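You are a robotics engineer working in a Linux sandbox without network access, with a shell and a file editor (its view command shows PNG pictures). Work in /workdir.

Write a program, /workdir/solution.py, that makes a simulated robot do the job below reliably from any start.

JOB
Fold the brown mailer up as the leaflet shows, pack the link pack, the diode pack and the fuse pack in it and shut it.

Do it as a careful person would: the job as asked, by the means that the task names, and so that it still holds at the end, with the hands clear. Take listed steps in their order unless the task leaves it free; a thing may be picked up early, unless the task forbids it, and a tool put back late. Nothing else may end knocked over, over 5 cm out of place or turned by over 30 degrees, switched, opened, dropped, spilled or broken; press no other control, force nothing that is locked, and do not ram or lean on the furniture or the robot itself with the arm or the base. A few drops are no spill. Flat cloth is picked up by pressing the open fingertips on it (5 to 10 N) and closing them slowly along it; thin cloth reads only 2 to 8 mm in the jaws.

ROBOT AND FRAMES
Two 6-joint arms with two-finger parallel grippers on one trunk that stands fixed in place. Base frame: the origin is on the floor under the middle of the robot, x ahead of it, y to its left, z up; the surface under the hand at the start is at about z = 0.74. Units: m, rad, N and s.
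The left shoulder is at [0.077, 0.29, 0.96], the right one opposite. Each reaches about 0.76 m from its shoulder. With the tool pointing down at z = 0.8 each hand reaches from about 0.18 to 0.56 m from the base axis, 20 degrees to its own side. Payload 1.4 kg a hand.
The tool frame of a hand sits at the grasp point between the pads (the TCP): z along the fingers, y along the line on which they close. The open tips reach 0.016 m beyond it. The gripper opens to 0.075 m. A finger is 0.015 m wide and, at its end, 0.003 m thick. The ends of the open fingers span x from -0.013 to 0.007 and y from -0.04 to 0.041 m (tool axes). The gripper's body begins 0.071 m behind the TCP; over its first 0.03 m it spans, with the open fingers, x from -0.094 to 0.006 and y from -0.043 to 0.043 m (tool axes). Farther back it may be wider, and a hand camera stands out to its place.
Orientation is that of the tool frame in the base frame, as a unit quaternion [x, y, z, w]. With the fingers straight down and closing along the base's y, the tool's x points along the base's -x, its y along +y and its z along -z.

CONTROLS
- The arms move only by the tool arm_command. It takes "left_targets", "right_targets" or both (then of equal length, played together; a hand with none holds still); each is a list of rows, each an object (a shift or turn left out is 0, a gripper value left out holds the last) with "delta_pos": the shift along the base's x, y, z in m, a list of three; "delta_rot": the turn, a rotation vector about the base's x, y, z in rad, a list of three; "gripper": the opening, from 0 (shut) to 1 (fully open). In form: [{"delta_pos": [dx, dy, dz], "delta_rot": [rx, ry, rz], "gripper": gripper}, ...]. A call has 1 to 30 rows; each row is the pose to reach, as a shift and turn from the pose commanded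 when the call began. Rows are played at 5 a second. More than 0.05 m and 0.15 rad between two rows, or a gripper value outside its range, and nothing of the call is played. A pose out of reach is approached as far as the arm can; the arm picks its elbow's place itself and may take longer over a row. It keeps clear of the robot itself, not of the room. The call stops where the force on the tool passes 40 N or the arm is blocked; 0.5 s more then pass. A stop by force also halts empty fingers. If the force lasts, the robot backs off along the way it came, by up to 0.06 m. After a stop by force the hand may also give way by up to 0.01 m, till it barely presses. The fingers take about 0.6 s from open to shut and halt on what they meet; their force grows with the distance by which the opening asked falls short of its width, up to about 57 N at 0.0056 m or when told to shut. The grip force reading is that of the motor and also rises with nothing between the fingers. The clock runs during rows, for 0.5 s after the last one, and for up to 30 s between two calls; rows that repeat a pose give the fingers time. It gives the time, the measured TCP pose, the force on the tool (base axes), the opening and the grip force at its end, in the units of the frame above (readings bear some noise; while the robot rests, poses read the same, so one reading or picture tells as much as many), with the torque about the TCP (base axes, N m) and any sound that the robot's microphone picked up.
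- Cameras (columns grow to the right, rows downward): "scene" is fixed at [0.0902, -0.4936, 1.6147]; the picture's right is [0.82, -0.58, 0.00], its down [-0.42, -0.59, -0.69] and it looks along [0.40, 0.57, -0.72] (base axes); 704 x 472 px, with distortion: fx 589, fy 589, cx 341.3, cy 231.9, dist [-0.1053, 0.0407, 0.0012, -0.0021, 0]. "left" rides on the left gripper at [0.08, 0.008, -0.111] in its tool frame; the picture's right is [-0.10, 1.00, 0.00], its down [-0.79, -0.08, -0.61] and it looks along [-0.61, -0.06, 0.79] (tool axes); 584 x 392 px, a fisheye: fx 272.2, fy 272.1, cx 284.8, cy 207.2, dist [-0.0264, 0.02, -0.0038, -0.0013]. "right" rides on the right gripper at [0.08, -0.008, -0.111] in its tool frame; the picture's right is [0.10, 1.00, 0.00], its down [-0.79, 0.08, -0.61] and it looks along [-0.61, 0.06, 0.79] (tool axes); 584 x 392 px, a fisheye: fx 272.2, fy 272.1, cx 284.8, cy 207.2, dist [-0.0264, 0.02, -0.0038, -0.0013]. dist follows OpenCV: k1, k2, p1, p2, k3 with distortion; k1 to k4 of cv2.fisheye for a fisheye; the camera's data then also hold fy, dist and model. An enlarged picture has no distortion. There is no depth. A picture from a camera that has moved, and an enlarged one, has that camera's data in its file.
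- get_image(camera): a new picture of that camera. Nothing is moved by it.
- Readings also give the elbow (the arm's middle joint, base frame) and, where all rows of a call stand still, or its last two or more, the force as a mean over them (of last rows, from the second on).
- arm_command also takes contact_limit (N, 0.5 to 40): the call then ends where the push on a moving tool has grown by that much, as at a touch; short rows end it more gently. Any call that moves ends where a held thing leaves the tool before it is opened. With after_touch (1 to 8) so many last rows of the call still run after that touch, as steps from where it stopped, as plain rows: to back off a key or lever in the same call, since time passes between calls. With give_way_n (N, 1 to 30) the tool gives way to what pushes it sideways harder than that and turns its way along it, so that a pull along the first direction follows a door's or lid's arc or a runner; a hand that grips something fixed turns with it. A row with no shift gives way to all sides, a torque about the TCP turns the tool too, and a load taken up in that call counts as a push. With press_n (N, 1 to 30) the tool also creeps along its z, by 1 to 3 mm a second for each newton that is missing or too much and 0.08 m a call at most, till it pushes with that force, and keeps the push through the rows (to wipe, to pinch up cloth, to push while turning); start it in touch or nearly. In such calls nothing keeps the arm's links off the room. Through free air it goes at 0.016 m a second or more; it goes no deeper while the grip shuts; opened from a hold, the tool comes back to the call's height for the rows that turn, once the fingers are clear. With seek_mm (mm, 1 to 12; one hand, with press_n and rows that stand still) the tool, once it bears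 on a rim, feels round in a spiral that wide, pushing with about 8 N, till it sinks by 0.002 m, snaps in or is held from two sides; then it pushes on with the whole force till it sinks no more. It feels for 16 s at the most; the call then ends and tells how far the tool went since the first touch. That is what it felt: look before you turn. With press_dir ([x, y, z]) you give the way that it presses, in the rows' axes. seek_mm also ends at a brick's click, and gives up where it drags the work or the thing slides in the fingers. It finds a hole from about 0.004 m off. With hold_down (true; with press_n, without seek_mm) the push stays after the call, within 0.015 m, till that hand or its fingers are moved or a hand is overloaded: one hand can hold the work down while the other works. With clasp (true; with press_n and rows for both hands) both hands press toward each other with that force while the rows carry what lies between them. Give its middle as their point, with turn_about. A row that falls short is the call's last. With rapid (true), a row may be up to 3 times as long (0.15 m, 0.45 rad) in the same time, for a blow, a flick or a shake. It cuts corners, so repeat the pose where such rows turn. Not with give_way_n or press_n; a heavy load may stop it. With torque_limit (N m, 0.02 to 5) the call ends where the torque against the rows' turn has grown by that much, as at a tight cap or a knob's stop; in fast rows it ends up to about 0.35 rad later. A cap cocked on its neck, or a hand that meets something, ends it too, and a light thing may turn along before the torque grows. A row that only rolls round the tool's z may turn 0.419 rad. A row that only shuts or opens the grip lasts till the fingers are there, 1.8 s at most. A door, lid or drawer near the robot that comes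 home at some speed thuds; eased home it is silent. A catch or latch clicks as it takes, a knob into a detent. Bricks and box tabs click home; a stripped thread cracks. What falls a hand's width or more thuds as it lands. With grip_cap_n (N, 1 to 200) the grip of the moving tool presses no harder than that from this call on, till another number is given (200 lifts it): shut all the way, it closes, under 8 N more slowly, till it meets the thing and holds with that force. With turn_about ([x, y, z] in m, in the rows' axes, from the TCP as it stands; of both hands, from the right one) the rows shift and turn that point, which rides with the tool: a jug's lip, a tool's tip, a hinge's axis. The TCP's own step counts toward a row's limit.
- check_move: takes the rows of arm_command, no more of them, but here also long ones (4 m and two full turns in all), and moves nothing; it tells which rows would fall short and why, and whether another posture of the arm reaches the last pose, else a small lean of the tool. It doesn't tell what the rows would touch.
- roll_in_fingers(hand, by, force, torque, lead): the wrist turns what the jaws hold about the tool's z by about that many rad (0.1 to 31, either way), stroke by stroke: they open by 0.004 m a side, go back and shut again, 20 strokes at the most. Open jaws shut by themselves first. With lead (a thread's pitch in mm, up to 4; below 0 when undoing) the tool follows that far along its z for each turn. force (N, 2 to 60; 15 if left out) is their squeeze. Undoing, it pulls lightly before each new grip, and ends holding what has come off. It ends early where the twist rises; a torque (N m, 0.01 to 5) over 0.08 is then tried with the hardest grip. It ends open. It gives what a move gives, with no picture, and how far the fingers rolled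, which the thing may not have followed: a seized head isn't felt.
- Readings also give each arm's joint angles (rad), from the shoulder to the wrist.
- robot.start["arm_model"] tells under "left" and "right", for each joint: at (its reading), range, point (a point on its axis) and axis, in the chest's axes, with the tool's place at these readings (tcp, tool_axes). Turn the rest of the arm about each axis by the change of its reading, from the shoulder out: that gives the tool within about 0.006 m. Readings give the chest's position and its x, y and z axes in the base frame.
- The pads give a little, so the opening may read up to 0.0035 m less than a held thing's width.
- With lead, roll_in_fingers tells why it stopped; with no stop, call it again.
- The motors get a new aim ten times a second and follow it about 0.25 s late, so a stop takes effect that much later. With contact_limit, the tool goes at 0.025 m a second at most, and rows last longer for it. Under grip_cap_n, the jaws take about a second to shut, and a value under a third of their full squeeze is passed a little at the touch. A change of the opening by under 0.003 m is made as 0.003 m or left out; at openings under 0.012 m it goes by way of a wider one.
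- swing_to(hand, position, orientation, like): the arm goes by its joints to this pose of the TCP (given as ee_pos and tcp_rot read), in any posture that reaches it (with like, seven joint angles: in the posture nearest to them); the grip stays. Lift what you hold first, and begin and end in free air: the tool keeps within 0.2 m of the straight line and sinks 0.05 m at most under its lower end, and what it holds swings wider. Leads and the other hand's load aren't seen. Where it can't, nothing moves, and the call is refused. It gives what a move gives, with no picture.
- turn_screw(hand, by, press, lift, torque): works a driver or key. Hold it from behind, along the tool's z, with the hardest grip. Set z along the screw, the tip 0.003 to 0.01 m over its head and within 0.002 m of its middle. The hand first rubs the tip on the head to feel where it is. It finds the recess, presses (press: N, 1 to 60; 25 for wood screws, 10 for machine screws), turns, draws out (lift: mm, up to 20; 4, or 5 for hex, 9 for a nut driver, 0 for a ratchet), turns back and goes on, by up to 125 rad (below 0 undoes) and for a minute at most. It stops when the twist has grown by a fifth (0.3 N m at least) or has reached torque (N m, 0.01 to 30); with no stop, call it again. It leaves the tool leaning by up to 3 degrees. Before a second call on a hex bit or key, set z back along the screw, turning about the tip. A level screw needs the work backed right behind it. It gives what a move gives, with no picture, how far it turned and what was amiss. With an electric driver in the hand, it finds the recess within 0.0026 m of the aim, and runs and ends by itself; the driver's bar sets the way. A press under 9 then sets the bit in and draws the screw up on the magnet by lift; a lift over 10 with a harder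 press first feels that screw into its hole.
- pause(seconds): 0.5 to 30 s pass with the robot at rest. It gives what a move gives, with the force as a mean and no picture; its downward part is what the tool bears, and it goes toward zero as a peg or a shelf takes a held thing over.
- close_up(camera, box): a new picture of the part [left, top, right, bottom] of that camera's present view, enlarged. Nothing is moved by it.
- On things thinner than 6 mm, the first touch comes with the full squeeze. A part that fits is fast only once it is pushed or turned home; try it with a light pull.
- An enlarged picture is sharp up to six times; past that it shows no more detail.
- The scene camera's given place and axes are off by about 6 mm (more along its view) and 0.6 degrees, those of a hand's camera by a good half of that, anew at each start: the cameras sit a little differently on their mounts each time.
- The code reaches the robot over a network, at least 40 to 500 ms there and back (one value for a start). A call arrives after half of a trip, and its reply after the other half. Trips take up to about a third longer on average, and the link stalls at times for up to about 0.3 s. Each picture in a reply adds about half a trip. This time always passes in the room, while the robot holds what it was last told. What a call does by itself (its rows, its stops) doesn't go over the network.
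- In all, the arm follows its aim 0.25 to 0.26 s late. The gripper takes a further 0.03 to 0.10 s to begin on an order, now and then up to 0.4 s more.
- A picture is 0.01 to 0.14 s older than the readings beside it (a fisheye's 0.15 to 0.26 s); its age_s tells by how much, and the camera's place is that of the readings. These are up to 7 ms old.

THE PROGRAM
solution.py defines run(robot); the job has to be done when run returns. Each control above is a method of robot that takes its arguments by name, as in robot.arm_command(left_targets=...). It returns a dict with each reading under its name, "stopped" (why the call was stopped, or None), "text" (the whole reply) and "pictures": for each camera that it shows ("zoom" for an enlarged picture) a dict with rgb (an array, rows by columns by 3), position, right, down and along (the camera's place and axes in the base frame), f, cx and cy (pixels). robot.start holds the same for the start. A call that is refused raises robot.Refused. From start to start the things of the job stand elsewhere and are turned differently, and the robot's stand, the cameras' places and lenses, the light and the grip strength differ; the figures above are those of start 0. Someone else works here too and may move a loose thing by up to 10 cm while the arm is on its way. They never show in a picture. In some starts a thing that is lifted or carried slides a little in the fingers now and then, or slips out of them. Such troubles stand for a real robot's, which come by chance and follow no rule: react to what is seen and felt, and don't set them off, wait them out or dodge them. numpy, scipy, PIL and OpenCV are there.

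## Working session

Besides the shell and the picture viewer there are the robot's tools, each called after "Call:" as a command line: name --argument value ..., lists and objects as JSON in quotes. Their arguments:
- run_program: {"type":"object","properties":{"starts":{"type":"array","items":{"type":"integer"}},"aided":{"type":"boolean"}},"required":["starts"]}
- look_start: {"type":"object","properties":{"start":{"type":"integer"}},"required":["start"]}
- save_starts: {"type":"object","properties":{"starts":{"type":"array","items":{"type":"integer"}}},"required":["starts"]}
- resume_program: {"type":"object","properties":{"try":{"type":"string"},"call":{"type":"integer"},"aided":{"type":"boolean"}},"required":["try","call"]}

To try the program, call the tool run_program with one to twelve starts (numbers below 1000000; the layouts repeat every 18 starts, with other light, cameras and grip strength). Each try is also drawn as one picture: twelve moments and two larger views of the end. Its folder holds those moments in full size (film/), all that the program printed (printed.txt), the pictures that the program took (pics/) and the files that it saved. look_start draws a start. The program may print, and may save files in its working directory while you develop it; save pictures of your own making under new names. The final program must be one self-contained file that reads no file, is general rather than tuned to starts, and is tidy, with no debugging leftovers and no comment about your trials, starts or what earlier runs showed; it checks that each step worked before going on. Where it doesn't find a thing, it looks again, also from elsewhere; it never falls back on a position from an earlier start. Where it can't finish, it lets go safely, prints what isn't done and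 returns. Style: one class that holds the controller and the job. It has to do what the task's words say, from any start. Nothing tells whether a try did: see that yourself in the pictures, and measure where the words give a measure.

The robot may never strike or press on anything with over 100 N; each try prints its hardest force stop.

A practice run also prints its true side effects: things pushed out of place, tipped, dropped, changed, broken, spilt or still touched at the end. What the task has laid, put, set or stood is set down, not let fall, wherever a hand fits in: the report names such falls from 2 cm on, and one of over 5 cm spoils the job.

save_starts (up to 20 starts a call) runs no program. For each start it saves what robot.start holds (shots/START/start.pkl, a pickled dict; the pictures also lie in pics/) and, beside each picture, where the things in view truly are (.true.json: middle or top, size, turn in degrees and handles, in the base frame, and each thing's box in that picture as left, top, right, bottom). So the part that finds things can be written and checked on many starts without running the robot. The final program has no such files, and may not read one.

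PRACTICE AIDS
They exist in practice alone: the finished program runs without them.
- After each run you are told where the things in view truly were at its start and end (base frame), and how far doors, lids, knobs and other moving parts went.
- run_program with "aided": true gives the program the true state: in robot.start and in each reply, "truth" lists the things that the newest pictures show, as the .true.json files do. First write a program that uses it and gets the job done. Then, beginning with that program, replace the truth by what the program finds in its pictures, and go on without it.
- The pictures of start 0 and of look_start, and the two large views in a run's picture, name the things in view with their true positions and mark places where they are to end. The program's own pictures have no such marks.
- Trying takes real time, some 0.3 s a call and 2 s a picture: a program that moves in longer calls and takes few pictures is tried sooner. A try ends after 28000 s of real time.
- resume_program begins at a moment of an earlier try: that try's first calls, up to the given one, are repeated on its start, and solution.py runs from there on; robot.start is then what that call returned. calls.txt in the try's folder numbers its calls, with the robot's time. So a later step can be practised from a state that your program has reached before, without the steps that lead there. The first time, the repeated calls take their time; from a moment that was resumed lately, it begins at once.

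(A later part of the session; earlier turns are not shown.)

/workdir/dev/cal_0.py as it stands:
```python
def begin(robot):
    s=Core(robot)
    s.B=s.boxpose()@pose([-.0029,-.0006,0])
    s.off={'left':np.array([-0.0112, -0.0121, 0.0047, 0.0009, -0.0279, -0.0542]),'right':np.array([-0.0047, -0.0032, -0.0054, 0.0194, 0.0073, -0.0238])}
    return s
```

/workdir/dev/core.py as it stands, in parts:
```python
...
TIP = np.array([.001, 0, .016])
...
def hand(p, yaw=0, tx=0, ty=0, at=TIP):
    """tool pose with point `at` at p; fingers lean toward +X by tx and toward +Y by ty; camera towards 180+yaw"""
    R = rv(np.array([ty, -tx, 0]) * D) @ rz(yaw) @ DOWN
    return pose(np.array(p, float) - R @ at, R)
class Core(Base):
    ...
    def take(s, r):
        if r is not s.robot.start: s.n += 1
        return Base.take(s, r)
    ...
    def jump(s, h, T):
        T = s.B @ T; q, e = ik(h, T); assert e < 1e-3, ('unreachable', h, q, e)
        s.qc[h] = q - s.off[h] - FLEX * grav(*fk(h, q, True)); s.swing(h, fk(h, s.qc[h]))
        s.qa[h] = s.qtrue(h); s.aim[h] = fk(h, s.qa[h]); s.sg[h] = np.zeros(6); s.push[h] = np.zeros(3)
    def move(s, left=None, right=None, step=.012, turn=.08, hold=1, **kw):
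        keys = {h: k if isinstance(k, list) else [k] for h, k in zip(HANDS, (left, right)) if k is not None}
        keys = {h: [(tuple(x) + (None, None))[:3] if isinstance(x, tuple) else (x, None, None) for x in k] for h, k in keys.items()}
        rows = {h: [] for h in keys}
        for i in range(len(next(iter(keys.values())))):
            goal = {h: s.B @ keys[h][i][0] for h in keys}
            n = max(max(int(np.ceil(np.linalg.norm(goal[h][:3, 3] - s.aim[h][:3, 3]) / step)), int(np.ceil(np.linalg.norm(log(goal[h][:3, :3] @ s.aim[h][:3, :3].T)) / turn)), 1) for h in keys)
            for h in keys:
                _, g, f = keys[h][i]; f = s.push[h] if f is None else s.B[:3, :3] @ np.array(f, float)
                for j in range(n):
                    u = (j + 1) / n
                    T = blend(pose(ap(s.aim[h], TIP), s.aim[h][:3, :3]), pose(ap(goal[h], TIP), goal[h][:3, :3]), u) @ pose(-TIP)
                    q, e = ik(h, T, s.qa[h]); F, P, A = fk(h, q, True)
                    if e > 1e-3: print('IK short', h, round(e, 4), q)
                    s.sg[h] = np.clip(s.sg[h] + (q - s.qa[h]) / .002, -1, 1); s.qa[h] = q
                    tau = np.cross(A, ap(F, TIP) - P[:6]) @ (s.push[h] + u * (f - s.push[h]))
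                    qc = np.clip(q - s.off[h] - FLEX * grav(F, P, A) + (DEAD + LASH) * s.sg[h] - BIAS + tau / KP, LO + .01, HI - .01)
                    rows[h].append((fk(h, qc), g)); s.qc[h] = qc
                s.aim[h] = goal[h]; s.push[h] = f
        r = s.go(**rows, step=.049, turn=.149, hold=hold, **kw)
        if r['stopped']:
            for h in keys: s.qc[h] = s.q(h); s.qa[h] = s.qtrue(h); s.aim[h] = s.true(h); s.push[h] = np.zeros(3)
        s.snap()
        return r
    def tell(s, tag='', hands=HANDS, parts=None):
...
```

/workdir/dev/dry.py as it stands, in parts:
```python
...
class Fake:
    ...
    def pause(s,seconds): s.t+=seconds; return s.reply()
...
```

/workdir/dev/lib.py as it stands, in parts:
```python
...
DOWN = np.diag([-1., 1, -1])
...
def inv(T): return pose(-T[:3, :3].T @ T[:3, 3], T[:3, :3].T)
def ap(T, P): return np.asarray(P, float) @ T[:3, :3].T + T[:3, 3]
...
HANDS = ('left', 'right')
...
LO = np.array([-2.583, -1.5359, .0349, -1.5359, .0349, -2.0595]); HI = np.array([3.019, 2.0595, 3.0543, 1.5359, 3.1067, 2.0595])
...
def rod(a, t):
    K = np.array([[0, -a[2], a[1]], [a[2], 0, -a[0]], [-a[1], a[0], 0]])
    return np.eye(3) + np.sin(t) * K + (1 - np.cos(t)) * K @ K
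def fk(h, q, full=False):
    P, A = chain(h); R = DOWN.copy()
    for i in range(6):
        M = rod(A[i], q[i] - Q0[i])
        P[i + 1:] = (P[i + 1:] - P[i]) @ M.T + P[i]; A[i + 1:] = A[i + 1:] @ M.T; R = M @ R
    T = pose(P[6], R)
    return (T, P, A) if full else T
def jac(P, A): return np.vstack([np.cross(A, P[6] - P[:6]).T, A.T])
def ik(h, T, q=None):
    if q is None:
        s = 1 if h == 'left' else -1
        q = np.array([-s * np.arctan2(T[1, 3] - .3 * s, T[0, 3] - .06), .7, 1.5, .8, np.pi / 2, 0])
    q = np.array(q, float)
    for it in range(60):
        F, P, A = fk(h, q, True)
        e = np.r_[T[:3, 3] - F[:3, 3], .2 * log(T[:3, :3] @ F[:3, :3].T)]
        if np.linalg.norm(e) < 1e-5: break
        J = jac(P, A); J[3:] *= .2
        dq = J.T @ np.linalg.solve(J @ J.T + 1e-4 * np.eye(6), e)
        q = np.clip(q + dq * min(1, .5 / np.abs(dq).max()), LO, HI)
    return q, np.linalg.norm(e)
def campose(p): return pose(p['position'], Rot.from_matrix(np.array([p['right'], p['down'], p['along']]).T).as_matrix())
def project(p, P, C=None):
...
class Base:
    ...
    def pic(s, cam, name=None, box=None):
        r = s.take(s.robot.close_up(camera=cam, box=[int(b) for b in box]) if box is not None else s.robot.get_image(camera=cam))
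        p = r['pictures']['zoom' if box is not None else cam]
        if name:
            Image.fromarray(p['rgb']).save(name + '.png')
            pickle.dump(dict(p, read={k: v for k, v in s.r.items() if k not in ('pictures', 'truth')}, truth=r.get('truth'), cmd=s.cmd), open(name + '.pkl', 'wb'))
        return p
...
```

```bash
cd /workdir && cat dev/dry.py dev/flat.py dev/an2.py dev/cal0.py dev/e7.py dev/r.py dev/b.sh; cat runs/010_start0/printed.txt | cut -c1-260 | head -40
```

```text
"""offline helpers: fake robot, clearance, viewer"""
import sys,json,os
exec(open('/workdir/dev/lib.py').read()); exec(open('/workdir/dev/core.py').read()); exec(open('/workdir/dev/shape.py').read())
from scipy.spatial import ConvexHull
def boxpts(x0,x1,y0,y1,z0,z1): return np.array([(x,y,z) for x in(x0,x1) for y in(y0,y1) for z in(z0,z1)])
def cyl(a,b,r):
    a=np.array(a,float);b=np.array(b,float);d=(b-a)/np.linalg.norm(b-a);u=np.cross(d,[.3,.5,.81]);u/=np.linalg.norm(u);v=np.cross(d,u)
    c=np.array([r*(np.cos(t)*u+np.sin(t)*v) for t in np.arange(10)*np.pi/5]); return np.vstack([a+c,b+c])
def toolparts(g):
    w=.0375*g; out=[]
    for sg in(1,-1):
        lv=[(.016,-.005,.003),(-.01,-.027,.007),(-.035,-.05,.018),(-.052,-.085,.026),(-.066,-.094,.026)]
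        for a,b in zip(lv,lv[1:]):
            out.append(np.array([(x,sg*(w+y),z) for z,x0,t in(a,b) for x in(x0,.007) for y in(0,t)]))
    out+=[boxpts(-.094,.007,-.043,.043,-.087,-.066),boxpts(-.091,-.072,-.015,.015,-.107,-.087),cyl([-.044,0,-.087],[-.044,0,-.2],.0285),cyl([-.02,0,-.121],[.08,0,-.121],.005),boxpts(.073,.101,-.016,.016,-.135,-.107)]
    return out
def armparts(h,q,g):
    T,P,A=fk(h,q,True); sg=1 if h=='left' else -1; o=A[4]*sg
    up=rod(A[2],-np.arctan2(.06,.245)*-1)@(P[3]-P[2]); up/=np.linalg.norm(up)
    return [ap(T,p) for p in toolparts(g)]+[cyl(P[4]-.008*o,P[4]+.057*o,.034),cyl(P[3]-.035*A[3],P[3]+.035*A[3],.035),cyl(P[3],P[3]-.25*up,.033),cyl(P[2]-.04*A[2],P[2]+.04*A[2],.04),cyl(P[1],P[2],.035)]
def cloud(parts,step=.008):
    out=[]
    for p in parts:
        for tri in p[ConvexHull(p).simplices]:
            n=int(max(np.linalg.norm(tri-np.roll(tri,1,0),axis=1))/step)+1
            w=np.array([(i,j,n-i-j) for i in range(n+1) for j in range(n+1-i)])/n; out.append(w@tri)
    out=np.vstack(out); return out[np.unique(np.round(out/(step*.6)).astype(int),axis=0,return_index=True)[1]]
from scipy.spatial import cKDTree
_tc={}
def toolcloud(g,step=.003):
    k=(round(g,2),step)
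    if k not in _tc: _tc[k]=cloud(toolparts(g),step)
    return _tc[k]
def armcloud(h,q,g):
    parts=armparts(h,q,g)[-5:]; c=[]
    for p in parts:
        for t in np.linspace(0,1,max(2,int(np.linalg.norm(p[0]-p[10])/.02))): c.append(p[:10]*(1-t)+p[10:]*t)
        c.append([p[:10].mean(0),p[10:].mean(0)])
    return np.vstack([ap(fk(h,q),toolcloud(g,.012))]+c)
def gap(ql,qr,gl=0,gr=0): return cKDTree(armcloud('left',ql,gl)).query(armcloud('right',qr,gr))[0].min()
def paneldist(T,g,ang):
    """distance tool(T in box frame) to each panel surface, mm"""
    C=ap(T,toolcloud(g)); F=frames(ang); out={}
    for n in PANELS:
        X=ap(inv(F[n]),C); poly=corners(n)[:,:2]; e=np.roll(poly,-1,0)-poly; nr=np.c_[e[:,1],-e[:,0]]/np.linalg.norm(e,axis=1)[:,None]
        nr*=np.sign(((poly-poly.mean(0))*nr).sum(1))[:,None]
        d=(X[:,:2]@nr.T-(poly*nr).sum(1)).max(1); dz=np.abs(X[:,2]-.0015)-.0015
        out[n]=1000*(np.hypot(np.maximum(d,0),np.maximum(dz,0))+np.minimum(np.maximum(d,dz),0)).min()
    return out
def render(B,ang,arms,views=((180,25),(-90,15),(180,89)),size=420,half=.2,ctr=(0,0,.08),label=''):
    solids=[]
    F=frames(ang)
    for n in PANELS: solids.append((ap(F[n],np.vstack([corners(n,0),corners(n,3)])),(200,150,90)))
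    for h,(q,g) in arms.items():
        for p in armparts(h,q,g)[:-2]: solids.append((ap(inv(B),p),(90,110,200) if h=='left' else (200,90,90)))
    ims=[]
    for az,el in views:
        d=-np.array([np.cos(el*D)*np.cos(az*D),np.cos(el*D)*np.sin(az*D),np.sin(el*D)]); r=np.cross(d,[0,0,1]);r/=np.linalg.norm(r);dn=np.cross(d,r)
        im=np.full((size,size,3),235,np.uint8); zb=np.full((size,size),9.); k=size/2/half
        for p,col in solids:
            H=ConvexHull(p); X=(p-ctr)@np.c_[r,dn,d]; uv=X[:,:2]*k+size/2
            for sim,eq in zip(H.simplices,H.equations):
                c=eq[:3]@d
                if c>-1e-3: continue
                t=uv[sim]; x0,y0=np.clip(np.floor(t.min(0)).astype(int),0,size); x1,y1=np.clip(np.ceil(t.max(0)).astype(int)+1,0,size)
                if x1<=x0 or y1<=y0: continue
                m=np.zeros((y1-y0,x1-x0),np.uint8); cv2.fillConvexPoly(m,np.round((t-[x0,y0])*16).astype(np.int32),1,shift=4)
                yy,xx=np.mgrid[y0:y1,x0:x1]; z=np.clip(X[sim[0],2]-((xx-t[0,0])*(eq[:3]@r)+(yy-t[0,1])*(eq[:3]@dn))/k/c,X[sim,2].min(),X[sim,2].max())
                w=(m>0)&(z<zb[y0:y1,x0:x1]); zb[y0:y1,x0:x1][w]=z[w]; im[y0:y1,x0:x1][w]=np.array(col)*(.7+.3*(eq[:3]@[-.5,.3,.81]))
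        e=(np.abs(cv2.Laplacian(zb,cv2.CV_64F))>.004); im[e]=im[e]//2
        cv2.putText(im,label,(4,14),0,.45,(0,0,0)); ims.append(im)
    return np.hstack(ims)
class Refused(Exception): pass
class Fake:
    Refused=Refused
    def __init__(s,n,truth=None):
        s.start=pickle.load(open(f'/workdir/shots/{n}/start.pkl','rb')); T={}
        for c in['scene','left','right']:
            for t in json.load(open(f'/workdir/shots/{n}/pics/000_{c}.true.json'))['things']: T[t['name']]=t
        s.truth=list(T.values()); s.start['truth']=s.truth; s.q={h:np.delete(s.start[h+'_joint angles'],2) for h in HANDS}; s.c={h:fk(h,s.q[h]) for h in HANDS}; s.qc=dict(s.q); s.g={h:1 for h in HANDS}; s.t=0; s.mingap=1
    def reply(s):
        r=dict(stopped=None,text='',t=round(s.t,1),truth=s.truth,pictures={})
        for h in HANDS:
            T=fk(h,s.q[h]); r.update({h+'_ee_pos':T[:3,3].tolist(),h+'_tcp_rot':Rot.from_matrix(T[:3,:3]).as_quat().tolist(),h+'_joint angles':np.insert(s.q[h],2,0).tolist(),h+'_grip_width':s.g[h]*.075,h+'_contact_force':[0,0,0],h+'_wrist_torque':[0,0,0],h+'_finger_force':0})
        return r
    def goto(s,h,T):
        s.qc[h],e=ik(h,T,s.qc[h]); s.q[h]=np.clip(s.q[h],s.qc[h]+BIAS-DEAD,s.qc[h]+BIAS+DEAD)
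        if e>1e-3: print('  !! unreachable',h,s.qc[h])
    def check(s):
        g=gap(s.q['left'],s.q['right'],s.g['left'],s.g['right'])
        if g<.02: print(f'  !! arm gap {g*1000:.0f} t={s.t:.1f}')
    def swing_to(s,hand,position,orientation,like=None):
        s.c[hand]=pose(position,Rot.from_quat(orientation).as_matrix()); s.qc[hand]=np.delete(like,2); s.goto(hand,s.c[hand]); s.t+=2; s.check(); return s.reply()
    def arm_command(s,left_targets=None,right_targets=None,**kw):
        rows={h:x for h,x in zip(HANDS,(left_targets,right_targets)) if x}; c0=dict(s.c); N=len(next(iter(rows.values())))
        for i in range(N):
            for h in rows:
                r=rows[h][i]; T=pose(c0[h][:3,3]+r['delta_pos'],rv(r['delta_rot'])@c0[h][:3,:3])
                assert np.linalg.norm(T[:3,3]-s.c[h][:3,3])<=.05 and np.linalg.norm(log(T[:3,:3]@s.c[h][:3,:3].T))<=.15
                s.c[h]=T; s.goto(h,T); s.g[h]=r.get('gripper',s.g[h])
            s.t+=.2
            if i%4==3 or i==N-1: s.check()
        s.t+=.8; return s.reply()
    def pause(s,seconds): s.t+=seconds; return s.reply()
    def get_image(s,camera): r=s.reply(); r['pictures']={camera:s.start['pictures'][camera]}; return r
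    def close_up(s,camera,box): r=s.reply(); r['pictures']={'zoom':s.start['pictures'][camera]}; return r
if __name__=='__main__':
    os.makedirs('/tmp/dry',exist_ok=True); os.chdir('/tmp/dry')
    ns={}; exec(open('/workdir/solution.py').read(),ns); f=Fake(int(sys.argv[1]))
    if len(sys.argv)<3: ns['Core'].tell=lambda *a,**k:None
    st=ns.get('STATE')
    if st: f.q={h:np.delete(st['r'][h+'_joint angles'],2) for h in HANDS}; f.qc=dict(st['qc']); f.c=dict(st['cmd']); f.g=dict(st['grip']); f.truth=list(st['truth'].values()); f.start=dict(f.reply(),pictures=f.start['pictures'])
    ns['run'](f); print('dry ok, t=',round(f.t))
import sys,glob; sys.path.insert(0,'/workdir/dev')
from lib import *
from rect import load
from scipy.ndimage import map_coordinates
half=[(-121.5,0),(-121.5,100),(-119,100),(-117.5,126),(-103,152.5),(-64,152.5),(-59.5,148),(-57.5,150),(-57.5,168.3),(-54,168.3),(-54,175),(-51,237.5),(51,237.5),(54,175),(54,168.3),(57.5,168.3),(57.5,150),(59.5,148),(64,152.5),(103,152.5),(117.5,126),(119,100),(121.5,100),(122,92),(123,92),(124,100),(130,115),(145,131),(168,147),(204,147),(223,92),(230.5,92),(230.5,87.5),(268.5,87.5),(278.5,84.8),(285.8,77.5),(288.5,67.5),(288.5,0)]
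OUT=np.array(half+[(x,-y) for x,y in half[::-1][1:-1]])/1000
def samples(poly,step=.006):
    P=[];N=[]
    for a,b in zip(poly,np.roll(poly,-1,0)):
        L=np.linalg.norm(b-a)
        if L<.012: continue
        n=max(1,int((L-.006)/step)); d=(b-a)/L
        for t in (np.arange(n)+.5)/n*(L-.006)+.003:
            P.append(a+d*t);N.append([-d[1],d[0]])
    return np.array(P),np.array(N)
SP,SN=samples(OUT); k=~((SP[:,0]<-.12)&(np.abs(SP[:,1])<.014)); SP=np.c_[SP[k],np.full(k.sum(),.003)];SN=np.c_[SN[k],np.zeros(k.sum())]
def perturb(C,x): return C@pose(x[:3],rv(x[3:]))
def fit(p,B,C0,dbg=None):
    im=cv2.GaussianBlur(p['rgb'].astype(np.float32),(0,0),.7)
    lum=im.mean(2); br=(im[...,0]-im[...,2])
    lb=cv2.GaussianBlur(lum,(0,0),4); 
    dark=cv2.dilate((cv2.morphologyEx((lum<.42*np.percentile(lum,75)).astype(np.uint8),cv2.MORPH_OPEN,np.ones((4,4)))),np.ones((7,7)))
    sc=np.percentile(br,90)
    C=C0.copy(); W=ap(B,SP); W2=ap(B,SP+.001*SN)
    for rng in [36,30,24,16,10,6,4,3,3]:
        uv=project(p,W,C); tang=project(p,ap(B,SP+.001*np.cross([0,0,1],SN)),C)-uv; n=np.c_[tang[:,1],-tang[:,0]]; n/=np.linalg.norm(n,axis=1,keepdims=True)
        n*=np.sign(((project(p,W2,C)-uv)*n).sum(1))[:,None]
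        t=np.arange(-rng-2,rng+2.01,.5); Q=uv[:,None]+t[None,:,None]*n[:,None]
        v=map_coordinates(br,[Q[...,1],Q[...,0]],order=1,cval=np.nan); dk=map_coordinates(dark,[Q[...,1],Q[...,0]],order=0,cval=1)
        g=v[:,:-4]-v[:,4:]; g[(dk[:,:-4]>0)|(dk[:,4:]>0)]=0; g=np.nan_to_num(g); tt=t[2:-2]
        j=np.argmax(g*np.exp(-.5*(tt/rng)**2),1); i=np.arange(len(j)); ok=(g[i,j]>.18*sc)&(j>0)&(j<len(tt)-1)
        j=np.clip(j,1,len(tt)-2); a,b,c=g[i,j-1],g[i,j],g[i,j+1]; d=tt[j]+.25*np.clip((a-c)/np.minimum(a-2*b+c,-1e-6),-2,2)
        tgt=uv+d[:,None]*n
        for it in range(4):
            u0=project(p,W,C); r=((tgt-u0)*n).sum(1); J=np.stack([((project(p,W,perturb(C,1e-5*e))-u0)*n).sum(1)/1e-5 for e in np.eye(6)],1)
            w=ok/(1+(r/(rng/5))**2); pr=np.r_[[1/.01**2]*3,[1/.08**2]*3]*(rng/2)**2
            X=inv(C0)@C; x0=np.r_[X[:3,3],log(X[:3,:3])]
            H=J.T@(w[:,None]*J)+np.diag(pr); C=perturb(C,np.linalg.solve(H,J.T@(w*r)-pr*x0))
    good=ok&(np.abs(r)<1.5)
    if dbg is not None:
        o=p['rgb'].copy()
        for u,gd in zip(project(p,W,C),good): cv2.circle(o,(int(round(u[0])),int(round(u[1]))),1,(0,255,0) if gd else (255,0,0),-1)
        Image.fromarray(o).save(dbg)
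    return C,dict(n=good.sum(),rms=r[good].std(),idx=np.where(good)[0],tgt=tgt[good],nrm=n[good],cov=np.linalg.inv(H))
if __name__=='__main__':
  for run in sys.argv[1:]:
    res=[]
    for f in sorted(glob.glob(f'runs/{run}/[lr][ei]*[0-9].pkl')):
        p=load(f); m=[t for t in p['truth'] if t['name']=='brown mailer'][0]; B=pose([*m['centre'][:2],.74],rz(m['yaw']+90)); h='left' if 'left' in f else 'right'
        C0=campose(p); C,info=fit(p,B,C0,'/tmp/'+f.split('/')[-1][:-4]+'.png')
        T=pose(p['read'][h+'_ee_pos'],Rot.from_quat(p['read'][h+'_tcp_rot']).as_matrix()); Tt=C@inv(C0)@T
        print(f[-11:-4],info['n'],round(info['rms'],2),'tcp',np.round(1000*(Tt-T)[:3,3],1),'rot',np.round(log(C[:3,:3]@C0[:3,:3].T)/D,1))
        res.append(dict(h=h,p={k:v for k,v in p.items() if k!='rgb'},B=B,C=C,C0=C0,T=T,**info))
    pickle.dump(res,open(f'runs/{run}/fits.pkl','wb'))
import sys; sys.path.insert(0,'/workdir/dev')
from lib import *
from scipy.optimize import least_squares
def grav(h,q):
    T,P,A=fk(h,q,True)
    m=[(1.2,(P[1]+P[2])/2,2),(1.0,(P[2]+P[3])/2,3),(.4,P[3],3),(.4,P[4],4),(.35,P[5],5),(.5,ap(T,[-.044,0,-.09]),6)]
    return np.array([sum(A[j]@np.cross(c-P[j],[0,0,-9.81*w]) for w,c,n in m if n>j) for j in range(6)])
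for run in sys.argv[1:]:
  R=pickle.load(open(f'runs/{run}/fits.pkl','rb'))
  for h in HANDS:
    F=[r for r in R if r['h']==h]
    for r in F:
        r['q'],_=ik(h,r['T'],np.delete(r['p']['read'][h+'_joint angles'],2)); r['qc'],_=ik(h,r['p']['cmd'][h],r['q']); r['M']=inv(r['T'])@r['C0']; r['g']=grav(h,r['q'])
        r['W']=np.linalg.cholesky(np.linalg.inv(r['cov']*1+np.diag([.0002**2]*3+[.0005**2]*3))).T
    for name,use in [('off+mount+base',''),('+grav','g'),('+grav+scale','gs'),('+grav+backlash','gb'),('+grav+sin','gn'),('+grav+geom','gG'),('+grav+tool','gt'),('all','gsbn')]:
        def model(x,r):
            q=r['q']+x[:6]
            if 'g' in use: q=q+x[18:24]*r['g']
            if 's' in use: q=q+x[24:30]*(r['q']-[0,.8,1.5,.8,1.57,0])
            if 'b' in use: q=q+x[30:36]*np.tanh((r['qc']-r['q'])/.004)
            if 'n' in use: q=q+x[24:30]*np.sin(r['q'])+x[36:42]*np.cos(r['q'])
            T=fk(h,q)
            if 'G' in use:
                _,P,A=fk(h,q,True)
                for k,j in enumerate([2,3,4]):
                    Rj=fk(h,np.r_[q[:j+1],Q0[j+1:]])[:3,:3]; w=Rj@x[24+6*k:27+6*k]; T=pose(P[j]+Rj@x[27+6*k:30+6*k]*.1,rv(w))@pose(-P[j])@T
            return pose([.4,0,.74])@pose([x[12],x[13],0],rv([0,0,x[14]]))@pose([-.4,0,-.74])@T@r['M']@pose(x[6:9],rv(x[9:12]))
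        sig=np.r_[[.05]*6,[.003]*3,[.007]*3,[.001,.001,.008],[1]*3,[.01,.01,.01,.05,.05,.05],[.03]*18]
        def err(x):
            E=[inv(r['C'])@model(x,r) for r in F]; return np.array([np.r_[X[:3,3],log(X[:3,:3])] for X in E])
        sol=least_squares(lambda x:np.r_[np.concatenate([r['W']@e for r,e in zip(F,err(x))]),x/sig],np.zeros(42),x_scale=sig,loss='soft_l1',f_scale=2)
        x=sol.x; E=err(x); tip=np.array([(model(x,r)@inv(r['M'])-r['C']@inv(r['M']))[:3,3] for r in F])
        print(run,h,name,'cost',round(sol.cost),'tip mm',np.round(tip.std(0)*1000,2),'rot',np.round(E[:,3:].std(0)/D,2))
        if use in('g','gb','gs'): print('    off',np.round(x[:6]/D,2),'mount',np.round(x[6:9]*1000,1),np.round(x[9:12]/D,2),'g',x[19:24],x[24:36] if use!='g' else '')
import sys; exec(open('/workdir/dev/lib.py').read()); exec(open('/workdir/dev/core.py').read())
from scipy.optimize import least_squares
for run in sys.argv[1:]:
    R=pickle.load(open(f'runs/{run}/fits.pkl','rb'))
    for r in R:
        h=r['h']; r['q']=np.delete(r['p']['read'][h+'_joint angles'],2); r['qc'],_=ik(h,r['p']['cmd'][h],r['q']); r['M']=inv(r['T'])@r['C0']
        r['q1']=r['q']+FLEX*grav(*fk(h,r['q'],True))-LASH*np.tanh((r['qc']-r['q'])/.004)
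        r['W']=np.linalg.cholesky(np.linalg.inv(r['cov']*1+np.diag([.0004**2]*3+[.0015**2]*3))).T
    def err(x):
        o=[]
        for r in R:
            y=x[:12] if r['h']=='left' else x[12:24]
            X=inv(r['C'])@r['B']@inv(pose([x[24],x[25],0],rv([0,0,x[26]])))@inv(r['B'])@fk(r['h'],r['q1']+y[:6])@r['M']@pose(y[6:9],rv(y[9:12])); o.append(r['W']@np.r_[X[:3,3],log(X[:3,:3])])
        return np.concatenate(o)
    sig=np.r_[[.05]*6,[.004]*3,[.007]*3,[.05]*6,[.004]*3,[.007]*3,[.0005,.0005,.006]]
    sol=least_squares(lambda x:np.r_[err(x),x/sig],np.zeros(27),x_scale=sig,loss='soft_l1',f_scale=2); x=sol.x
    print(run,sol.cost); print(np.round(x[:12],4).tolist()); print(np.round(x[12:24],4).tolist()); print(x[24:])
def main(robot):
    s=begin(robot); Y=-.03; X=-.055
    R=lambda z,tx,w:hand([X,Y,z],90,tx,0,np.array([.001,-w/2-.002,.016]))
    W=lambda:s.r['right_grip_width']
    s.move(right=(hand([-.085,Y,.03],90,0,0),1,[0,0,0]),hold=2); s.tell('free',['right'])
    X=-.052
    for stroke,top in enumerate([40,35]):
        s.move(right=(R(.012,3,.075),1),hold=2)
        s.move(right=(R(.003,3,.075),1,[0,0,-22]),step=.004,hold=2); s.tell('down',['right'])
        s.move(right=(R(.003,3,.07),0),hold=5,grip_cap_n=7); s.tell('shut',['right'])
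        for a in np.linspace(0,top,5)[1:]:
            s.move(right=(R(.003,-a,W()),0),turn=.06,hold=1); s.tell(f'{a}',['right'])
        s.pic('right',f'p{stroke}')
        s.move(right=(R(.003,-top,W()),1),hold=3); s.tell('open',['right'])
        s.move(right=(R(.006,-top,.075),1,[0,0,0]),hold=1)
        s.move(right=(R(.012,3,.075),1),hold=2); s.tell('back',['right'])
    s.move(right=(R(.003,3,.075),1,[0,0,-22]),step=.004,hold=2); s.tell('down',['right'])
    for w in [.05,.04,.03,.02,.01,.003]:
        s.move(right=(R(.003,0,w),w/.075),hold=1,step=.004,grip_cap_n=15); s.tell(f'w{w}',['right'])
    s.pic('right','p2')
    for a in [0,10,20,30,40]:
        s.move(right=(R(.003,-a,.003),0,[0,0,-15]),hold=2); s.tell(f'over{a}',['right'])
        s.move(right=(R(.003,-a*.5,.04),.04/.075,[0,0,-10]),hold=2); s.tell(f'rel',['right'])
        s.move(right=(R(.003,0,.003),0),hold=2)
    s.move(right=(R(.003,0,.04),.04/.075),hold=2)
    s.move(right=(hand([-.0565,Y,.02],90,0,0),.6,[0,0,0]),hold=2); s.tell('free',['right'])
    for i in range(3): s.take(robot.pause(seconds=10)); s.tell('wait',['right'])
    s.pic('right','p3')
#!/usr/bin/env python3
"""r.py RUN MARK files... : build a solution.py that resumes from a marked state"""
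import sys,pickle,base64,zlib,glob
if sys.argv[2].isdigit(): f=glob.glob(f'/workdir/runs/{sys.argv[1]}*/states.pkl')[0]; raw=pickle.load(open(f,'rb'))[int(sys.argv[2])]
else: f=glob.glob(f'/workdir/runs/{sys.argv[1]}*/state_{sys.argv[2]}.pkl')[0]; raw=open(f,'rb').read()
st=pickle.loads(raw)
src=''.join(open('/workdir/dev/'+x).read() for x in ['lib.py','core.py','shape.py'])
src+=f"import base64,zlib\nSTATE=pickle.loads(zlib.decompress(base64.b64decode({base64.b64encode(zlib.compress(raw))!r})))\ndef begin(robot): return Core(robot,STATE)\n"
src+=''.join(open(x).read() for x in sys.argv[3:])
open('/workdir/solution.py','w').write(src); print('try',f.split('/')[-2],'call',st['n'])
#!/bin/bash
cat /workdir/dev/lib.py "$@" > /workdir/solution.py; python3 -m py_compile /workdir/solution.py
#31 free r tip=[-86.1 -27.5 31.4] e=[-1.1 2.5 1.4] F=[0.1 -0. 0.1] w=74.6,0.1 box=[4 1],0,t0 fw=4
#33 down r tip=[-95.5 -29.6 0.4] e=[-4. 0.4 -0.6] F=[1.2 0.1 -19.8] w=74.2,0.2 box=[4 1],0,t0 fw=4
#34 shut r tip=[-95.3 -29.6 -0.3] e=[-6.4 0.4 -1.3] F=[1.2 -0.4 -17. ] w=66.2,5.6 box=[2 0],0,t0 fw=4
#35 10.0 r tip=[-91.9 -30. 5.7] e=[-5.3 -0. -3.4] F=[1. 0.3 -15.2] w=62.4,8.8 box=[2 0],0,t0 fw=14
#36 20.0 r tip=[-88.8 -29.7 11.1] e=[-5.6 0.3 -3.3] F=[1.5 1.7 -14.5] w=62.4,7.5 box=[2 0],0,t0 fw=25
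IK short right 0.006 [ 0.7864  1.373   0.5193  1.5359  1.2142 -0.7351]
IK short right 0.0447 [ 0.771   1.524   0.2149  1.5359  1.1764 -0.7628]
STOPPED stopped in row 4 (right hand): the force on the tool passed its limit at 40 N (the readings are from after the stop); the commanded pose is now the measured one
#37 30.0 r tip=[-71.5 7.5 13.3] e=[0. 0. 0.] F=[0. 0. 0.] w=47.0,0.1 box=[11 2],0,t0 fw=6 row=1
IK short right 0.0258 [ 0.7883  1.4758  0.2943  1.5359  1.1556 -0.7169]
IK short right 0.047 [ 0.7738  1.3729  0.5127  1.5084  1.1361 -0.7437]
IK short right 0.0733 [ 0.7597  1.3668  0.5349  1.4997  1.1185 -0.7761]
IK short right 0.085 [ 0.7462  1.3744  0.5349  1.4752  1.1028 -0.8056]
IK short right 0.0968 [ 0.7331  1.3811  0.5349  1.4598  1.0892 -0.8352]
IK short right 0.1088 [ 0.7204  1.3874  0.5349  1.4492  1.0775 -0.8651]
#38 40.0 r tip=[-66.6 -22. 6. ] e=[4.9 8. -13.3] F=[1.2 0.5 2. ] w=0.0,43.1 box=[4 -3],0,t0 fw=6
IK short right 0.1034 [ 0.7082  1.4014  0.5349  1.4257  1.0834 -0.8756]
IK short right 0.0981 [ 0.6964  1.4151  0.5349  1.4064  1.0893 -0.8859]
#40 open r tip=[-81.1 -22.5 22.8] e=[-27.5 7.5 18.5] F=[5.9 0.3 -1.4] w=73.9,0.1 box=[17 -2],-1,t3 fw=3 bw=-1
IK short right 0.1027 [ 0.7058  1.4026  0.5349  1.4219  1.0846 -0.8777]
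IK short right 0.1074 [ 0.7155  1.39    0.5349  1.4399  1.0799 -0.8694]
IK short right 0.1122 [ 0.7253  1.3772  0.5349  1.461   1.0751 -0.8608]
IK short right 0.1171 [ 0.7353  1.3642  0.5349  1.486   1.0703 -0.852 ]
IK short right 0.1063 [ 0.7522  1.3549  0.5349  1.5359  1.1135 -0.811 ]
IK short right 0.0432 [ 0.7702  1.5356  0.1727  1.5359  1.1589 -0.7706]
IK short right 0.0818 [ 0.7899  1.5434  0.1168  1.5359  1.2076 -0.7346]
IK short right 0.226 [ 0.8099  2.0595  0.0349  1.5359  1.2565 -0.7065]
IK short right 0.2273 [ 0.8319  2.0595  0.0349  1.5359  1.3099 -0.6687]
IK short right 0.2285 [ 0.8554  2.0595  0.0349  1.5359  1.3662 -0.6318]
IK short right 0.2295 [ 0.8802  2.0595  0.0349  1.5359  1.4254 -0.5956]
IK short right 0.2301 [ 0.9062  2.0595  0.0349  1.5359  1.4874 -0.5601]
IK short right 0.23 [ 0.9335  2.0595  0.0349  1.5359  1.5521 -0.5252]
IK short right 0.2293 [ 0.9619  2.0595  0.0349  1.5359  1.6195 -0.4909]
STOPPED stopped in row 10 (right hand): the arm was blocked (hand on something outside); the commanded pose is now the measured one
#42 back r tip=[-62.5 -2.7 7. ] e=[0. 0. 0.] F=[0. 0. 0.] w=74.9,0.1 box=[17 -2],-1,t0 fw=6
#44 down r tip=[-99.3 -27. -0.7] e=[-7.9 3. -1.6] F=[1.3 -0. -18.6] w=74.9,0.0 box=[7 -11],1,t2 fw=4
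#45 shut r tip=[-94.2 -27.4 -0.5] e=[-5.3 2.6 -1.6] F=[1.4 -0.5 -18. ] w=60.2,4.6 box=[5 -11],0,t3 fw=3 low=1 bw=-1 row=1
#46 8.75 r tip=[-91.6 -27.3 6. ] e=[-7.9 2.7 -1.9] F=[1.2 0.1 -15.3] w=57.9,10.5 box=[5 -11],0,t0 fw=12 low=1 row=1
#47 17.5 r tip=[-89.6 -27.1 10.8] e=[-8.1 2.9 -1.6] F=[1.4 1.2 -14.9] w=57.9,10.4 box=[5 -11],0,t0 fw=21 low=1 row=1
IK short right 0.0043 [ 0.7855  1.3743  0.5185  1.5359  1.2199 -0.7343]
```

View /workdir/start0/pics/000_scene.png

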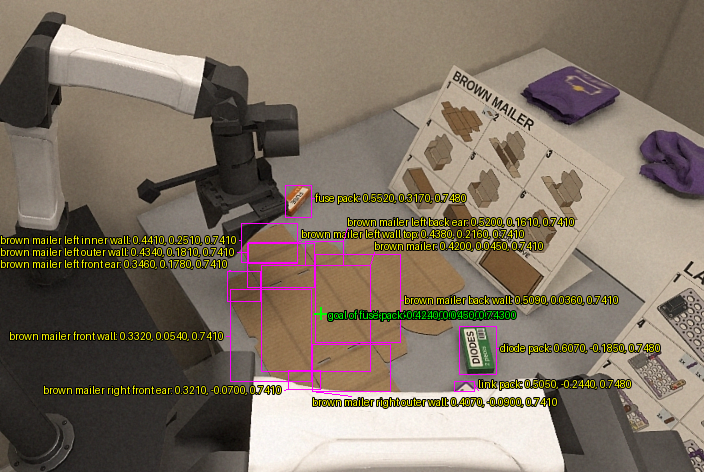

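```bash
cd /workdir && python3 - <<'E'
import re
s=open('dev/lib.py').read()
a=s.index('def ik(h, T, q=None):'); b=s.index('def campose')
s=s[:a]+'''def ik(h, T, q=None):
    s = 1 if h == 'left' else -1
    w = ap(T, [-.044, 0, -.1663]) - [.06, .3 * s, .96]; az = np.arctan2(w[1], w[0])
    M = rod([0, 0, 1], -az) @ T[:3, :3] @ DOWN; phi = np.arctan2(M[0, 2], M[2, 2])
    r, z = np.hypot(w[0], w[1]) + .074 * np.sin(phi) - .02, w[2] + .074 * np.cos(phi); a, b = .264, np.hypot(.245, .06)
    c = (r * r + z * z - a * a - b * b) / (2 * a * b); e = np.arccos(np.clip(c, -1, 1))
    q2 = np.arctan2(r, z) - np.arctan2(b * np.sin(e), a + b * np.cos(e)); q3 = e + np.arctan2(.06, .245)
    q = np.array([-s * az, q2, q3, phi - q2 - q3 + np.pi, np.pi / 2 - s * np.arcsin(np.clip(M[1, 2], -1, 1)), s * np.arctan2(M[1, 0], M[1, 1])])
    return np.clip(q, LO, HI), max((LO - q).max(), (q - HI).max(), c - 1)
'''+s[b:]
open('dev/lib.py','w').write(s)
s=open('dev/core.py').read()
s=s.replace("if e > 1e-3: print('IK short', h, round(e, 4), q)","assert e < 0, ('IK short', h, round(e, 4), q, ap(inv(s.B) @ T, TIP))")
open('dev/core.py','w').write(s)
E
python3 - <<'E'
import sys; sys.path.insert(0,'/workdir/dev')
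from lib import *
r=np.random.default_rng(0); m=0
for i in range(500):
    h=HANDS[i%2]; q=np.array([r.uniform(-1,1),r.uniform(0,1.3),r.uniform(.5,2),r.uniform(-.5,1.5),r.uniform(.5,2.6),r.uniform(-2,2)])
    q2,e=ik(h,fk(h,q)); m=max(m,np.abs(q-q2).max())
print(m)
E
cat dev/e5.py dev/e6.py
```

```text
1.176836406102666e-14
def run(robot):
    s=begin(robot)
    L=lambda x,y,z:hand([x,y,z],0,0,-20)
    s.move(left=(L(.03,.075,.003),0,[0,0,-20]),right=(hand([-.14,-.06,.05],90,0,0),0,[0,0,0]))
    for name,tx,g,f in [('v8',0,0,8),('t8',12,0,9),('pad20',20,.8,6),('pad45',45,.6,6),('t40',40,0,6)]:
        # leading lower edge of the working finger
        at=np.array([.001,-.003 if g==0 else .0375*g,.016])
        R=lambda x,z:hand([x,-.06,z],90,tx,0,at)
        z0=.0 + (.006 if g==0 else .003)*np.sin(tx*D)
        s.move(right=(R(-.135,.02),g,[0,0,0]),hold=2)
        s.move(right=(R(-.132,z0),g,[0,0,-2]),step=.005,hold=1); print(name,'down',s.tip('right',at)*1000)
        zt=s.tip('right',at)[2]
        s.move(right=(R(-.1205,zt),g,[f,0,-1.5]),step=.004,hold=2); s.tell(name+' edge',['right']); print(s.tip('right',at)*1000)
        s.pic('right',name+'0')
        best=0
        for dz in [.003,.006,.009,.013]:
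            s.move(right=(R(-.1205,zt+dz),g,[f,0,.5]),step=.002,hold=0); s.tell(f'{dz}',['right']); best=s.truth['front wall']['now']
        s.pic('right',name+'1')
        if best>3: break
        s.move(right=(R(-.125,.03),g,[0,0,0]))
    s.mark('b')
def run(robot):
    s=begin(robot)
    s.move(left=(hand([.03,.075,.05],0,0,-20),0,[0,0,0]),right=(hand([-.14,-.06,.05],90,0,0),1,[0,0,0]))
    s.jump('left',hand([-.05,.24,.2],0,0,-10))
    at=np.array([.001,-.0375,.016]); Y=-.03
    R=lambda z,tx,w=.075:hand([-.0505,Y,z],90,tx,0,np.array([.001,-w/2,.016]))
    s.move(right=(R(.015,3),1),hold=3); s.tell('above',['right']); print(s.tip('right',at)*1000); s.pic('right','p0')
    s.move(right=(R(.003,3),1,[0,0,-15]),step=.004,hold=2); s.tell('down',['right']); print(s.tip('right',at)*1000); s.pic('right','p1')
    s.move(right=(R(.003,3),.8),hold=5,grip_cap_n=7); s.tell('shut',['right']); print(s.r['right_grip_width'],s.r['right_finger_force']); s.pic('right','p2')
    for a in [0,-3,-6,-10,-15,-20,-25,-30]:
        s.move(right=(R(.003,a,s.r['right_grip_width']),.8),turn=.04,hold=1); s.tell(f'{a}',['right']); print(s.r['right_grip_width'],s.r['right_finger_force'],np.round(log((inv(s.B)@s.true('right'))[:3,:3]@(rz(90)@DOWN).T)/D,1))
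        if s.r['right_grip_width']<.062: break
    s.pic('right','p3')
    s.mark('b')
```

```bash
cd /workdir && cat > dev/e8.py <<'E'
def main(robot):
    s=begin(robot); Y=-.05
    L=lambda z:hand([.04,.09,z],-90,0,-15)
    s.jump('left',L(.06)); s.jump('right',hand([-.09,Y,.06],90,4,0))
    s.move(left=(L(.02),0,[0,0,0]),right=(hand([-.09,Y,.02],90,4,0),1,[0,0,0]),hold=3)
    s.move(left=(L(.003),0,[0,0,-25]),step=.004)
    R=lambda x,z,tx=4,w=.075,ty=0:hand([x,Y,z],90,tx,ty,np.array([.001,-w/2,.016]))
    s.move(right=(R(-.129,0),1,[0,0,-2]),step=.004,hold=1); s.tell('down',['right'])
    s.move(right=(R(-.1215,0),1,[5,0,-1.5]),step=.003,hold=2); s.tell('edge',['right'])
    def arc(a,d=.004,ty=0): return R(-.0565-.065*np.cos(a*D),max(0,.065*np.sin(a*D)-d),ty=ty)
    for a in [6,10,15,22,30,45]:
        s.move(right=(arc(a),1,[5 if a<20 else 3,0,2]),step=.003,hold=1); s.tell(f'a{a}',['right'])
    s.pic('right','p0')
    cur=45
    for top in [45,70,90,110,130,150]:
        s.move(right=[(arc(a,.008+.002*(a>80),10),1,[2*np.sin(a*D),0,2*np.cos(a*D)]) for a in np.linspace(cur,top,6)],step=.006,hold=2); s.tell(f'top{top}',['right'])
        cur=max(20,top-50)
        s.move(right=[(arc(a,.012,10),1,[0,0,0]) for a in np.linspace(top,cur,6)],step=.006,hold=3); s.tell(f'back{cur}',['right'])
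        if top==90:
            s.take(robot.pause(seconds=10)); s.tell('wait',['right']); s.pic('right','p1')
    s.move(right=[(arc(a,.012,10),1,[0,0,0]) for a in np.linspace(cur,30,6)],step=.006,hold=3); s.tell(f'back30',['right'])
    s.take(robot.pause(seconds=20)); s.tell('wait',['right']); s.pic('right','p2')
E
dev/b.sh dev/core.py dev/shape.py dev/cal_0.py dev/e8.py && python3 dev/dry.py 0
```

```text
  !! arm gap 8 t=4.0
  !! arm gap 13 t=7.0
  !! arm gap 17 t=7.4
  !! arm gap 16 t=66.2
  !! arm gap 16 t=66.6
  !! arm gap 15 t=73.4
  !! arm gap 11 t=74.2
  !! arm gap 11 t=74.6
  !! arm gap 17 t=76.2
dry ok, t= 104
```

```bash
cd /workdir && cat > dev/e8.py <<'E'
def main(robot):
    s=begin(robot); Y=-.06
    L=lambda z:hand([.018,.075,z],-90,0,-33)
    s.jump('left',L(.06)); s.jump('right',hand([-.09,Y,.06],90,4,15))
    R=lambda x,z,tx=4,w=.075,ty=15:hand([x,Y,z],90,tx,ty,np.array([.001,-w/2,.016]))
    s.move(left=(L(.02),.9,[0,0,0]),right=(R(-.129,.02),1,[0,0,0]),hold=3)
    s.move(left=(L(.005),.9,[0,0,-25]),step=.004)
    s.move(right=(R(-.129,.001),1,[0,0,-2]),step=.004,hold=1); s.tell('down',['right'])
    s.move(right=(R(-.1215,.001),1,[5,0,-1.5]),step=.003,hold=2); s.tell('edge',['right'])
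    def arc(a,d=.002): return R(-.0565-.065*np.cos(a*D),max(0,.065*np.sin(a*D)-d))
    for a in [6,10,15,22,30,45]:
        s.move(right=(arc(a),1,[5 if a<20 else 3,0,2]),step=.003,hold=1); s.tell(f'a{a}',['right'])
    s.pic('right','p0')
    cur=45
    for top in [45,70,90,110,130,150]:
        if top==130:
            s.move(left=(L(.02),0,[0,0,0]),hold=3); s.move(left=[(hand([.04,.085,.02],-90,0,-33),0),(hand([.04,.085,.005],-90,0,-33),0,[0,0,-25])],step=.005)
        s.move(right=[(arc(a,.01),1,[2*np.sin(a*D),0,2*np.cos(a*D)]) for a in np.linspace(cur,top,6)],step=.006,hold=2); s.tell(f'top{top}',['right'])
        cur=max(20,top-50)
        s.move(right=[(arc(a,.012),1,[0,0,0]) for a in np.linspace(top,cur,6)],step=.006,hold=3); s.tell(f'back{cur}',['right'])
        if top==90:
            s.take(robot.pause(seconds=10)); s.tell('wait',['right']); s.pic('right','p1')
    s.move(right=[(arc(a,.012),1,[0,0,0]) for a in np.linspace(cur,30,6)],step=.006,hold=3); s.tell(f'back30',['right'])
    s.take(robot.pause(seconds=20)); s.tell('wait',['right']); s.pic('right','p2')
E
dev/b.sh dev/core.py dev/shape.py dev/cal_0.py dev/e8.py && python3 dev/dry.py 0
```

```text
  !! arm gap 19 t=4.0
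dry ok, t= 106
```

Call:
run_program --starts '[0]' --aided true

```text
start 0: the program ran to its end; ended at 106 s after 32 calls; force stops 1, the hardest at 40 N; side effects: mailer is still touched; picture: runs/011_start0/film.png
truly, at the start (base frame, m): brown mailer middle [0.42, 0.045, 0.741], turned -96.0 degrees; link pack middle [0.505, -0.244, 0.748], turned 4.0 degrees; brown mailer inside top [0.424, 0.045, 0.743], turned -96.0 degrees; diode pack middle [0.607, -0.185, 0.748], turned 57.0 degrees; fuse pack middle [0.552, 0.317, 0.748], turned -154.0 degrees; brown mailer left front ear middle [0.346, 0.178, 0.741], turned to -0.0 degrees (shut 90.0, open 0.0); brown mailer front wall middle [0.332, 0.054, 0.741], turned to 0.0 degrees (shut 90.0, open 0.0); brown mailer left outer wall middle [0.434, 0.181, 0.741], turned to -0.0 degrees (shut 90.0, open 0.0); brown mailer left wall top middle [0.438, 0.216, 0.741], turned to 0.0 degrees (shut 90.0, open 0.0); brown mailer left inner wall middle [0.441, 0.251, 0.741], turned to 0.0 degrees (shut 90.0, open 0.0); brown mailer right front ear middle [0.321, -0.07, 0.741], turned to -0.0 degrees (shut 90.0, open 0.0); two-stud strip middle [0.36, -0.405, 0.745], turned -5.0 degrees; brown mailer left back ear middle [0.52, 0.161, 0.741], turned to 0.0 degrees (shut 90.0, open 0.0); brown mailer back wall middle [0.509, 0.036, 0.741], turned to -0.0 degrees (shut 90.0, open 0.0); brown mailer right outer wall middle [0.407, -0.09, 0.741], turned to -0.0 degrees (shut 90.0, open 0.0); three-stud strip middle [0.4, -0.35, 0.745], turned 1.0 degrees
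truly, at the end (base frame, m): brown mailer middle [0.43, 0.042, 0.741], turned -92.0 degrees; link pack middle [0.505, -0.244, 0.748], turned 4.0 degrees; brown mailer inside top [0.434, 0.042, 0.743], turned -92.0 degrees; diode pack middle [0.607, -0.185, 0.748], turned 57.0 degrees; fuse pack middle [0.552, 0.317, 0.748], turned -154.0 degrees; brown mailer left outer wall middle [0.434, 0.178, 0.742], turned to 0.1 degrees (shut 90.0, open 0.0); brown mailer left back ear middle [0.521, 0.164, 0.742], turned to 0.1 degrees (shut 90.0, open 0.0); brown mailer left wall top middle [0.435, 0.214, 0.742], turned to -0.0 degrees (shut 90.0, open 0.0); brown mailer front wall middle [0.341, 0.045, 0.742], turned to -0.0 degrees (shut 90.0, open 0.0); brown mailer right front ear middle [0.338, -0.08, 0.742], turned to 0.1 degrees (shut 90.0, open 0.0); brown mailer back wall middle [0.519, 0.039, 0.741], turned to 0.0 degrees (shut 90.0, open 0.0); brown mailer left inner wall middle [0.436, 0.249, 0.742], turned to -0.0 degrees (shut 90.0, open 0.0); brown mailer left front ear middle [0.346, 0.17, 0.742], turned to 0.0 degrees (shut 90.0, open 0.0); brown mailer left lid wing middle [0.61, 0.152, 0.742], turned to 0.0 degrees (shut 90.0, open 0.0); brown mailer lid middle [0.606, 0.036, 0.742], turned to -0.0 degrees (shut 90.0, open 0.0); brown mailer right outer wall middle [0.425, -0.094, 0.742], turned to -0.0 degrees (shut 90.0, open 0.0)
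truly, parts that move: brown mailer left front ear turns from 90 (shut) to 0 (open) degrees: -0 at the start, -0 to -0 on the way, 0 at the end; brown mailer front wall turns from 90 (shut) to 0 (open) degrees: 0 at the start, 0 to 0 on the way, -0 at the end; brown mailer left outer wall turns from 90 (shut) to 0 (open) degrees: -0 at the start, -0 to 0.1 on the way, 0.1 at the end; brown mailer left wall top turns from 90 (shut) to 0 (open) degrees: 0 at the start, 0 to 0 on the way, -0 at the end; brown mailer left inner wall turns from 90 (shut) to 0 (open) degrees: 0 at the start, 0 to 0 on the way, -0 at the end; brown mailer right front ear turns from 90 (shut) to 0 (open) degrees: -0 at the start, -0 to 0.1 on the way, 0.1 at the end; brown mailer left back ear turns from 90 (shut) to 0 (open) degrees: 0 at the start, 0 to 0.1 on the way, 0.1 at the end; brown mailer back wall turns from 90 (shut) to 0 (open) degrees: -0 at the start, -0 to -0 on the way, 0 at the end
STOPPED stopped in row 3 (left hand): the force on the tool passed its limit at 40 N (the readings are from after the stop); the commanded pose is now the measured one
#5 down r tip=[-166.1 -62.8 2.1] e=[0.3 -3.1 3.7] F=[0.2 1. -3.9] w=74.9,0.0 box=[3 1],0,t0
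#6 edge r tip=[-137.8 -57. 7.1] e=[21.1 2.6 8.7] F=[0.9 0.2 -1.8] w=74.9,0.1 box=[13 -1],4,t0
#7 a6 r tip=[-129.3 -44.6 22.6] e=[29.2 15. 20.4] F=[0.4 -0.2 0.6] w=74.9,0.1 box=[13 -1],4,t0
#8 a10 r tip=[-128. -42.6 26.7] e=[29.9 17. 20. ] F=[0.3 -0.4 0.8] w=74.9,0.1 box=[13 -1],4,t0
#9 a15 r tip=[-125.5 -38.8 33.6] e=[31.2 20.8 21.3] F=[0.3 -0.4 0.7] w=74.9,0.1 box=[13 -1],4,t0
#10 a22 r tip=[-129.9 -44.7 37.6] e=[24.3 15. 17.9] F=[0. 0. 0.] w=74.9,0.0 box=[13 -1],4,t0
#11 a30 r tip=[-125.8 -45.9 45.3] e=[24.4 13.7 17.4] F=[0. 0. 0.] w=74.9,0.0 box=[13 -1],4,t0
#12 a45 r tip=[-116. -45.8 58.7] e=[23.9 13.8 17.3] F=[0. 0. 0.] w=74.9,0.0 box=[13 -1],4,t0
#14 top45 r tip=[-123.7 -52.1 44.8] e=[16.2 7.6 11.4] F=[0.8 1. -4.6] w=74.9,0.0 box=[13 -1],4,t0
#15 back20 r tip=[-153.3 -56.4 14.5] e=[1.7 3.3 6.8] F=[0.6 0.9 -4. ] w=74.9,0.0 box=[13 -1],4,t0
#16 top70 r tip=[-101.7 -51.4 59.9] e=[14.5 8.3 11.4] F=[0.2 0.2 -1.2] w=74.9,0.0 box=[13 -1],4,t0
#17 back20 r tip=[-153.9 -55.6 14.1] e=[1. 4.1 6.4] F=[0.6 0.5 -3.1] w=74.9,0.1 box=[13 -1],4,t0
#18 top90 r tip=[-78.7 -53.4 62.2] e=[15.2 6.2 9.8] F=[0.2 0.2 -1.7] w=74.9,0.1 box=[13 -1],4,t0
#19 back40 r tip=[-141.1 -56.6 33.2] e=[2.6 3. 6. ] F=[0.6 1.1 -4.5] w=74.9,0.0 box=[13 -1],4,t0
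#20 wait r tip=[-142. -57.1 32.8] e=[1.7 2.6 5.6] F=[0.6 1. -4.2] w=74.9,0.1 box=[13 -1],4,t0
#22 top110 r tip=[-57.3 -54.7 56.3] e=[14.4 5. 7.8] F=[0.1 0.1 -0.8] w=74.9,0.0 box=[13 -1],4,t0
#23 back60 r tip=[-122.8 -54.3 51.5] e=[3.7 5.4 9.8] F=[0.4 0.6 -2.6] w=74.9,0.2 box=[13 -1],4,t0
#26 top130 r tip=[-42.9 -58.1 42.7] e=[9.2 1.5 5.5] F=[0.4 0.4 -2. ] w=74.9,0.1 box=[12 -1],4,t0
#27 back80 r tip=[-102.6 -54.8 58. ] e=[2.6 4.8 8.6] F=[0.5 0.5 -2.6] w=74.9,0.1 box=[12 -1],4,t0
#28 top150 r tip=[-33.3 -57.5 24.6] e=[4.3 2.1 4.7] F=[0.6 0.6 -2.2] w=74.9,0.0 box=[12 -1],4,t0
#29 back100 r tip=[-78.8 -54.4 59.1] e=[3.8 5.3 9.7] F=[0.6 0.6 -3.3] w=74.9,0.1 box=[12 -1],4,t0
#30 back30 r tip=[-148.5 -54.9 24.5] e=[1.7 4.7 6.6] F=[0.4 0.3 -2.7] w=74.9,0.0 box=[12 -1],4,t0
#31 wait r tip=[-149.9 -57.7 22.2] e=[0.3 2. 4.3] F=[0.3 0.1 -1.1] w=74.9,0.1 box=[13 -1],4,t0
```

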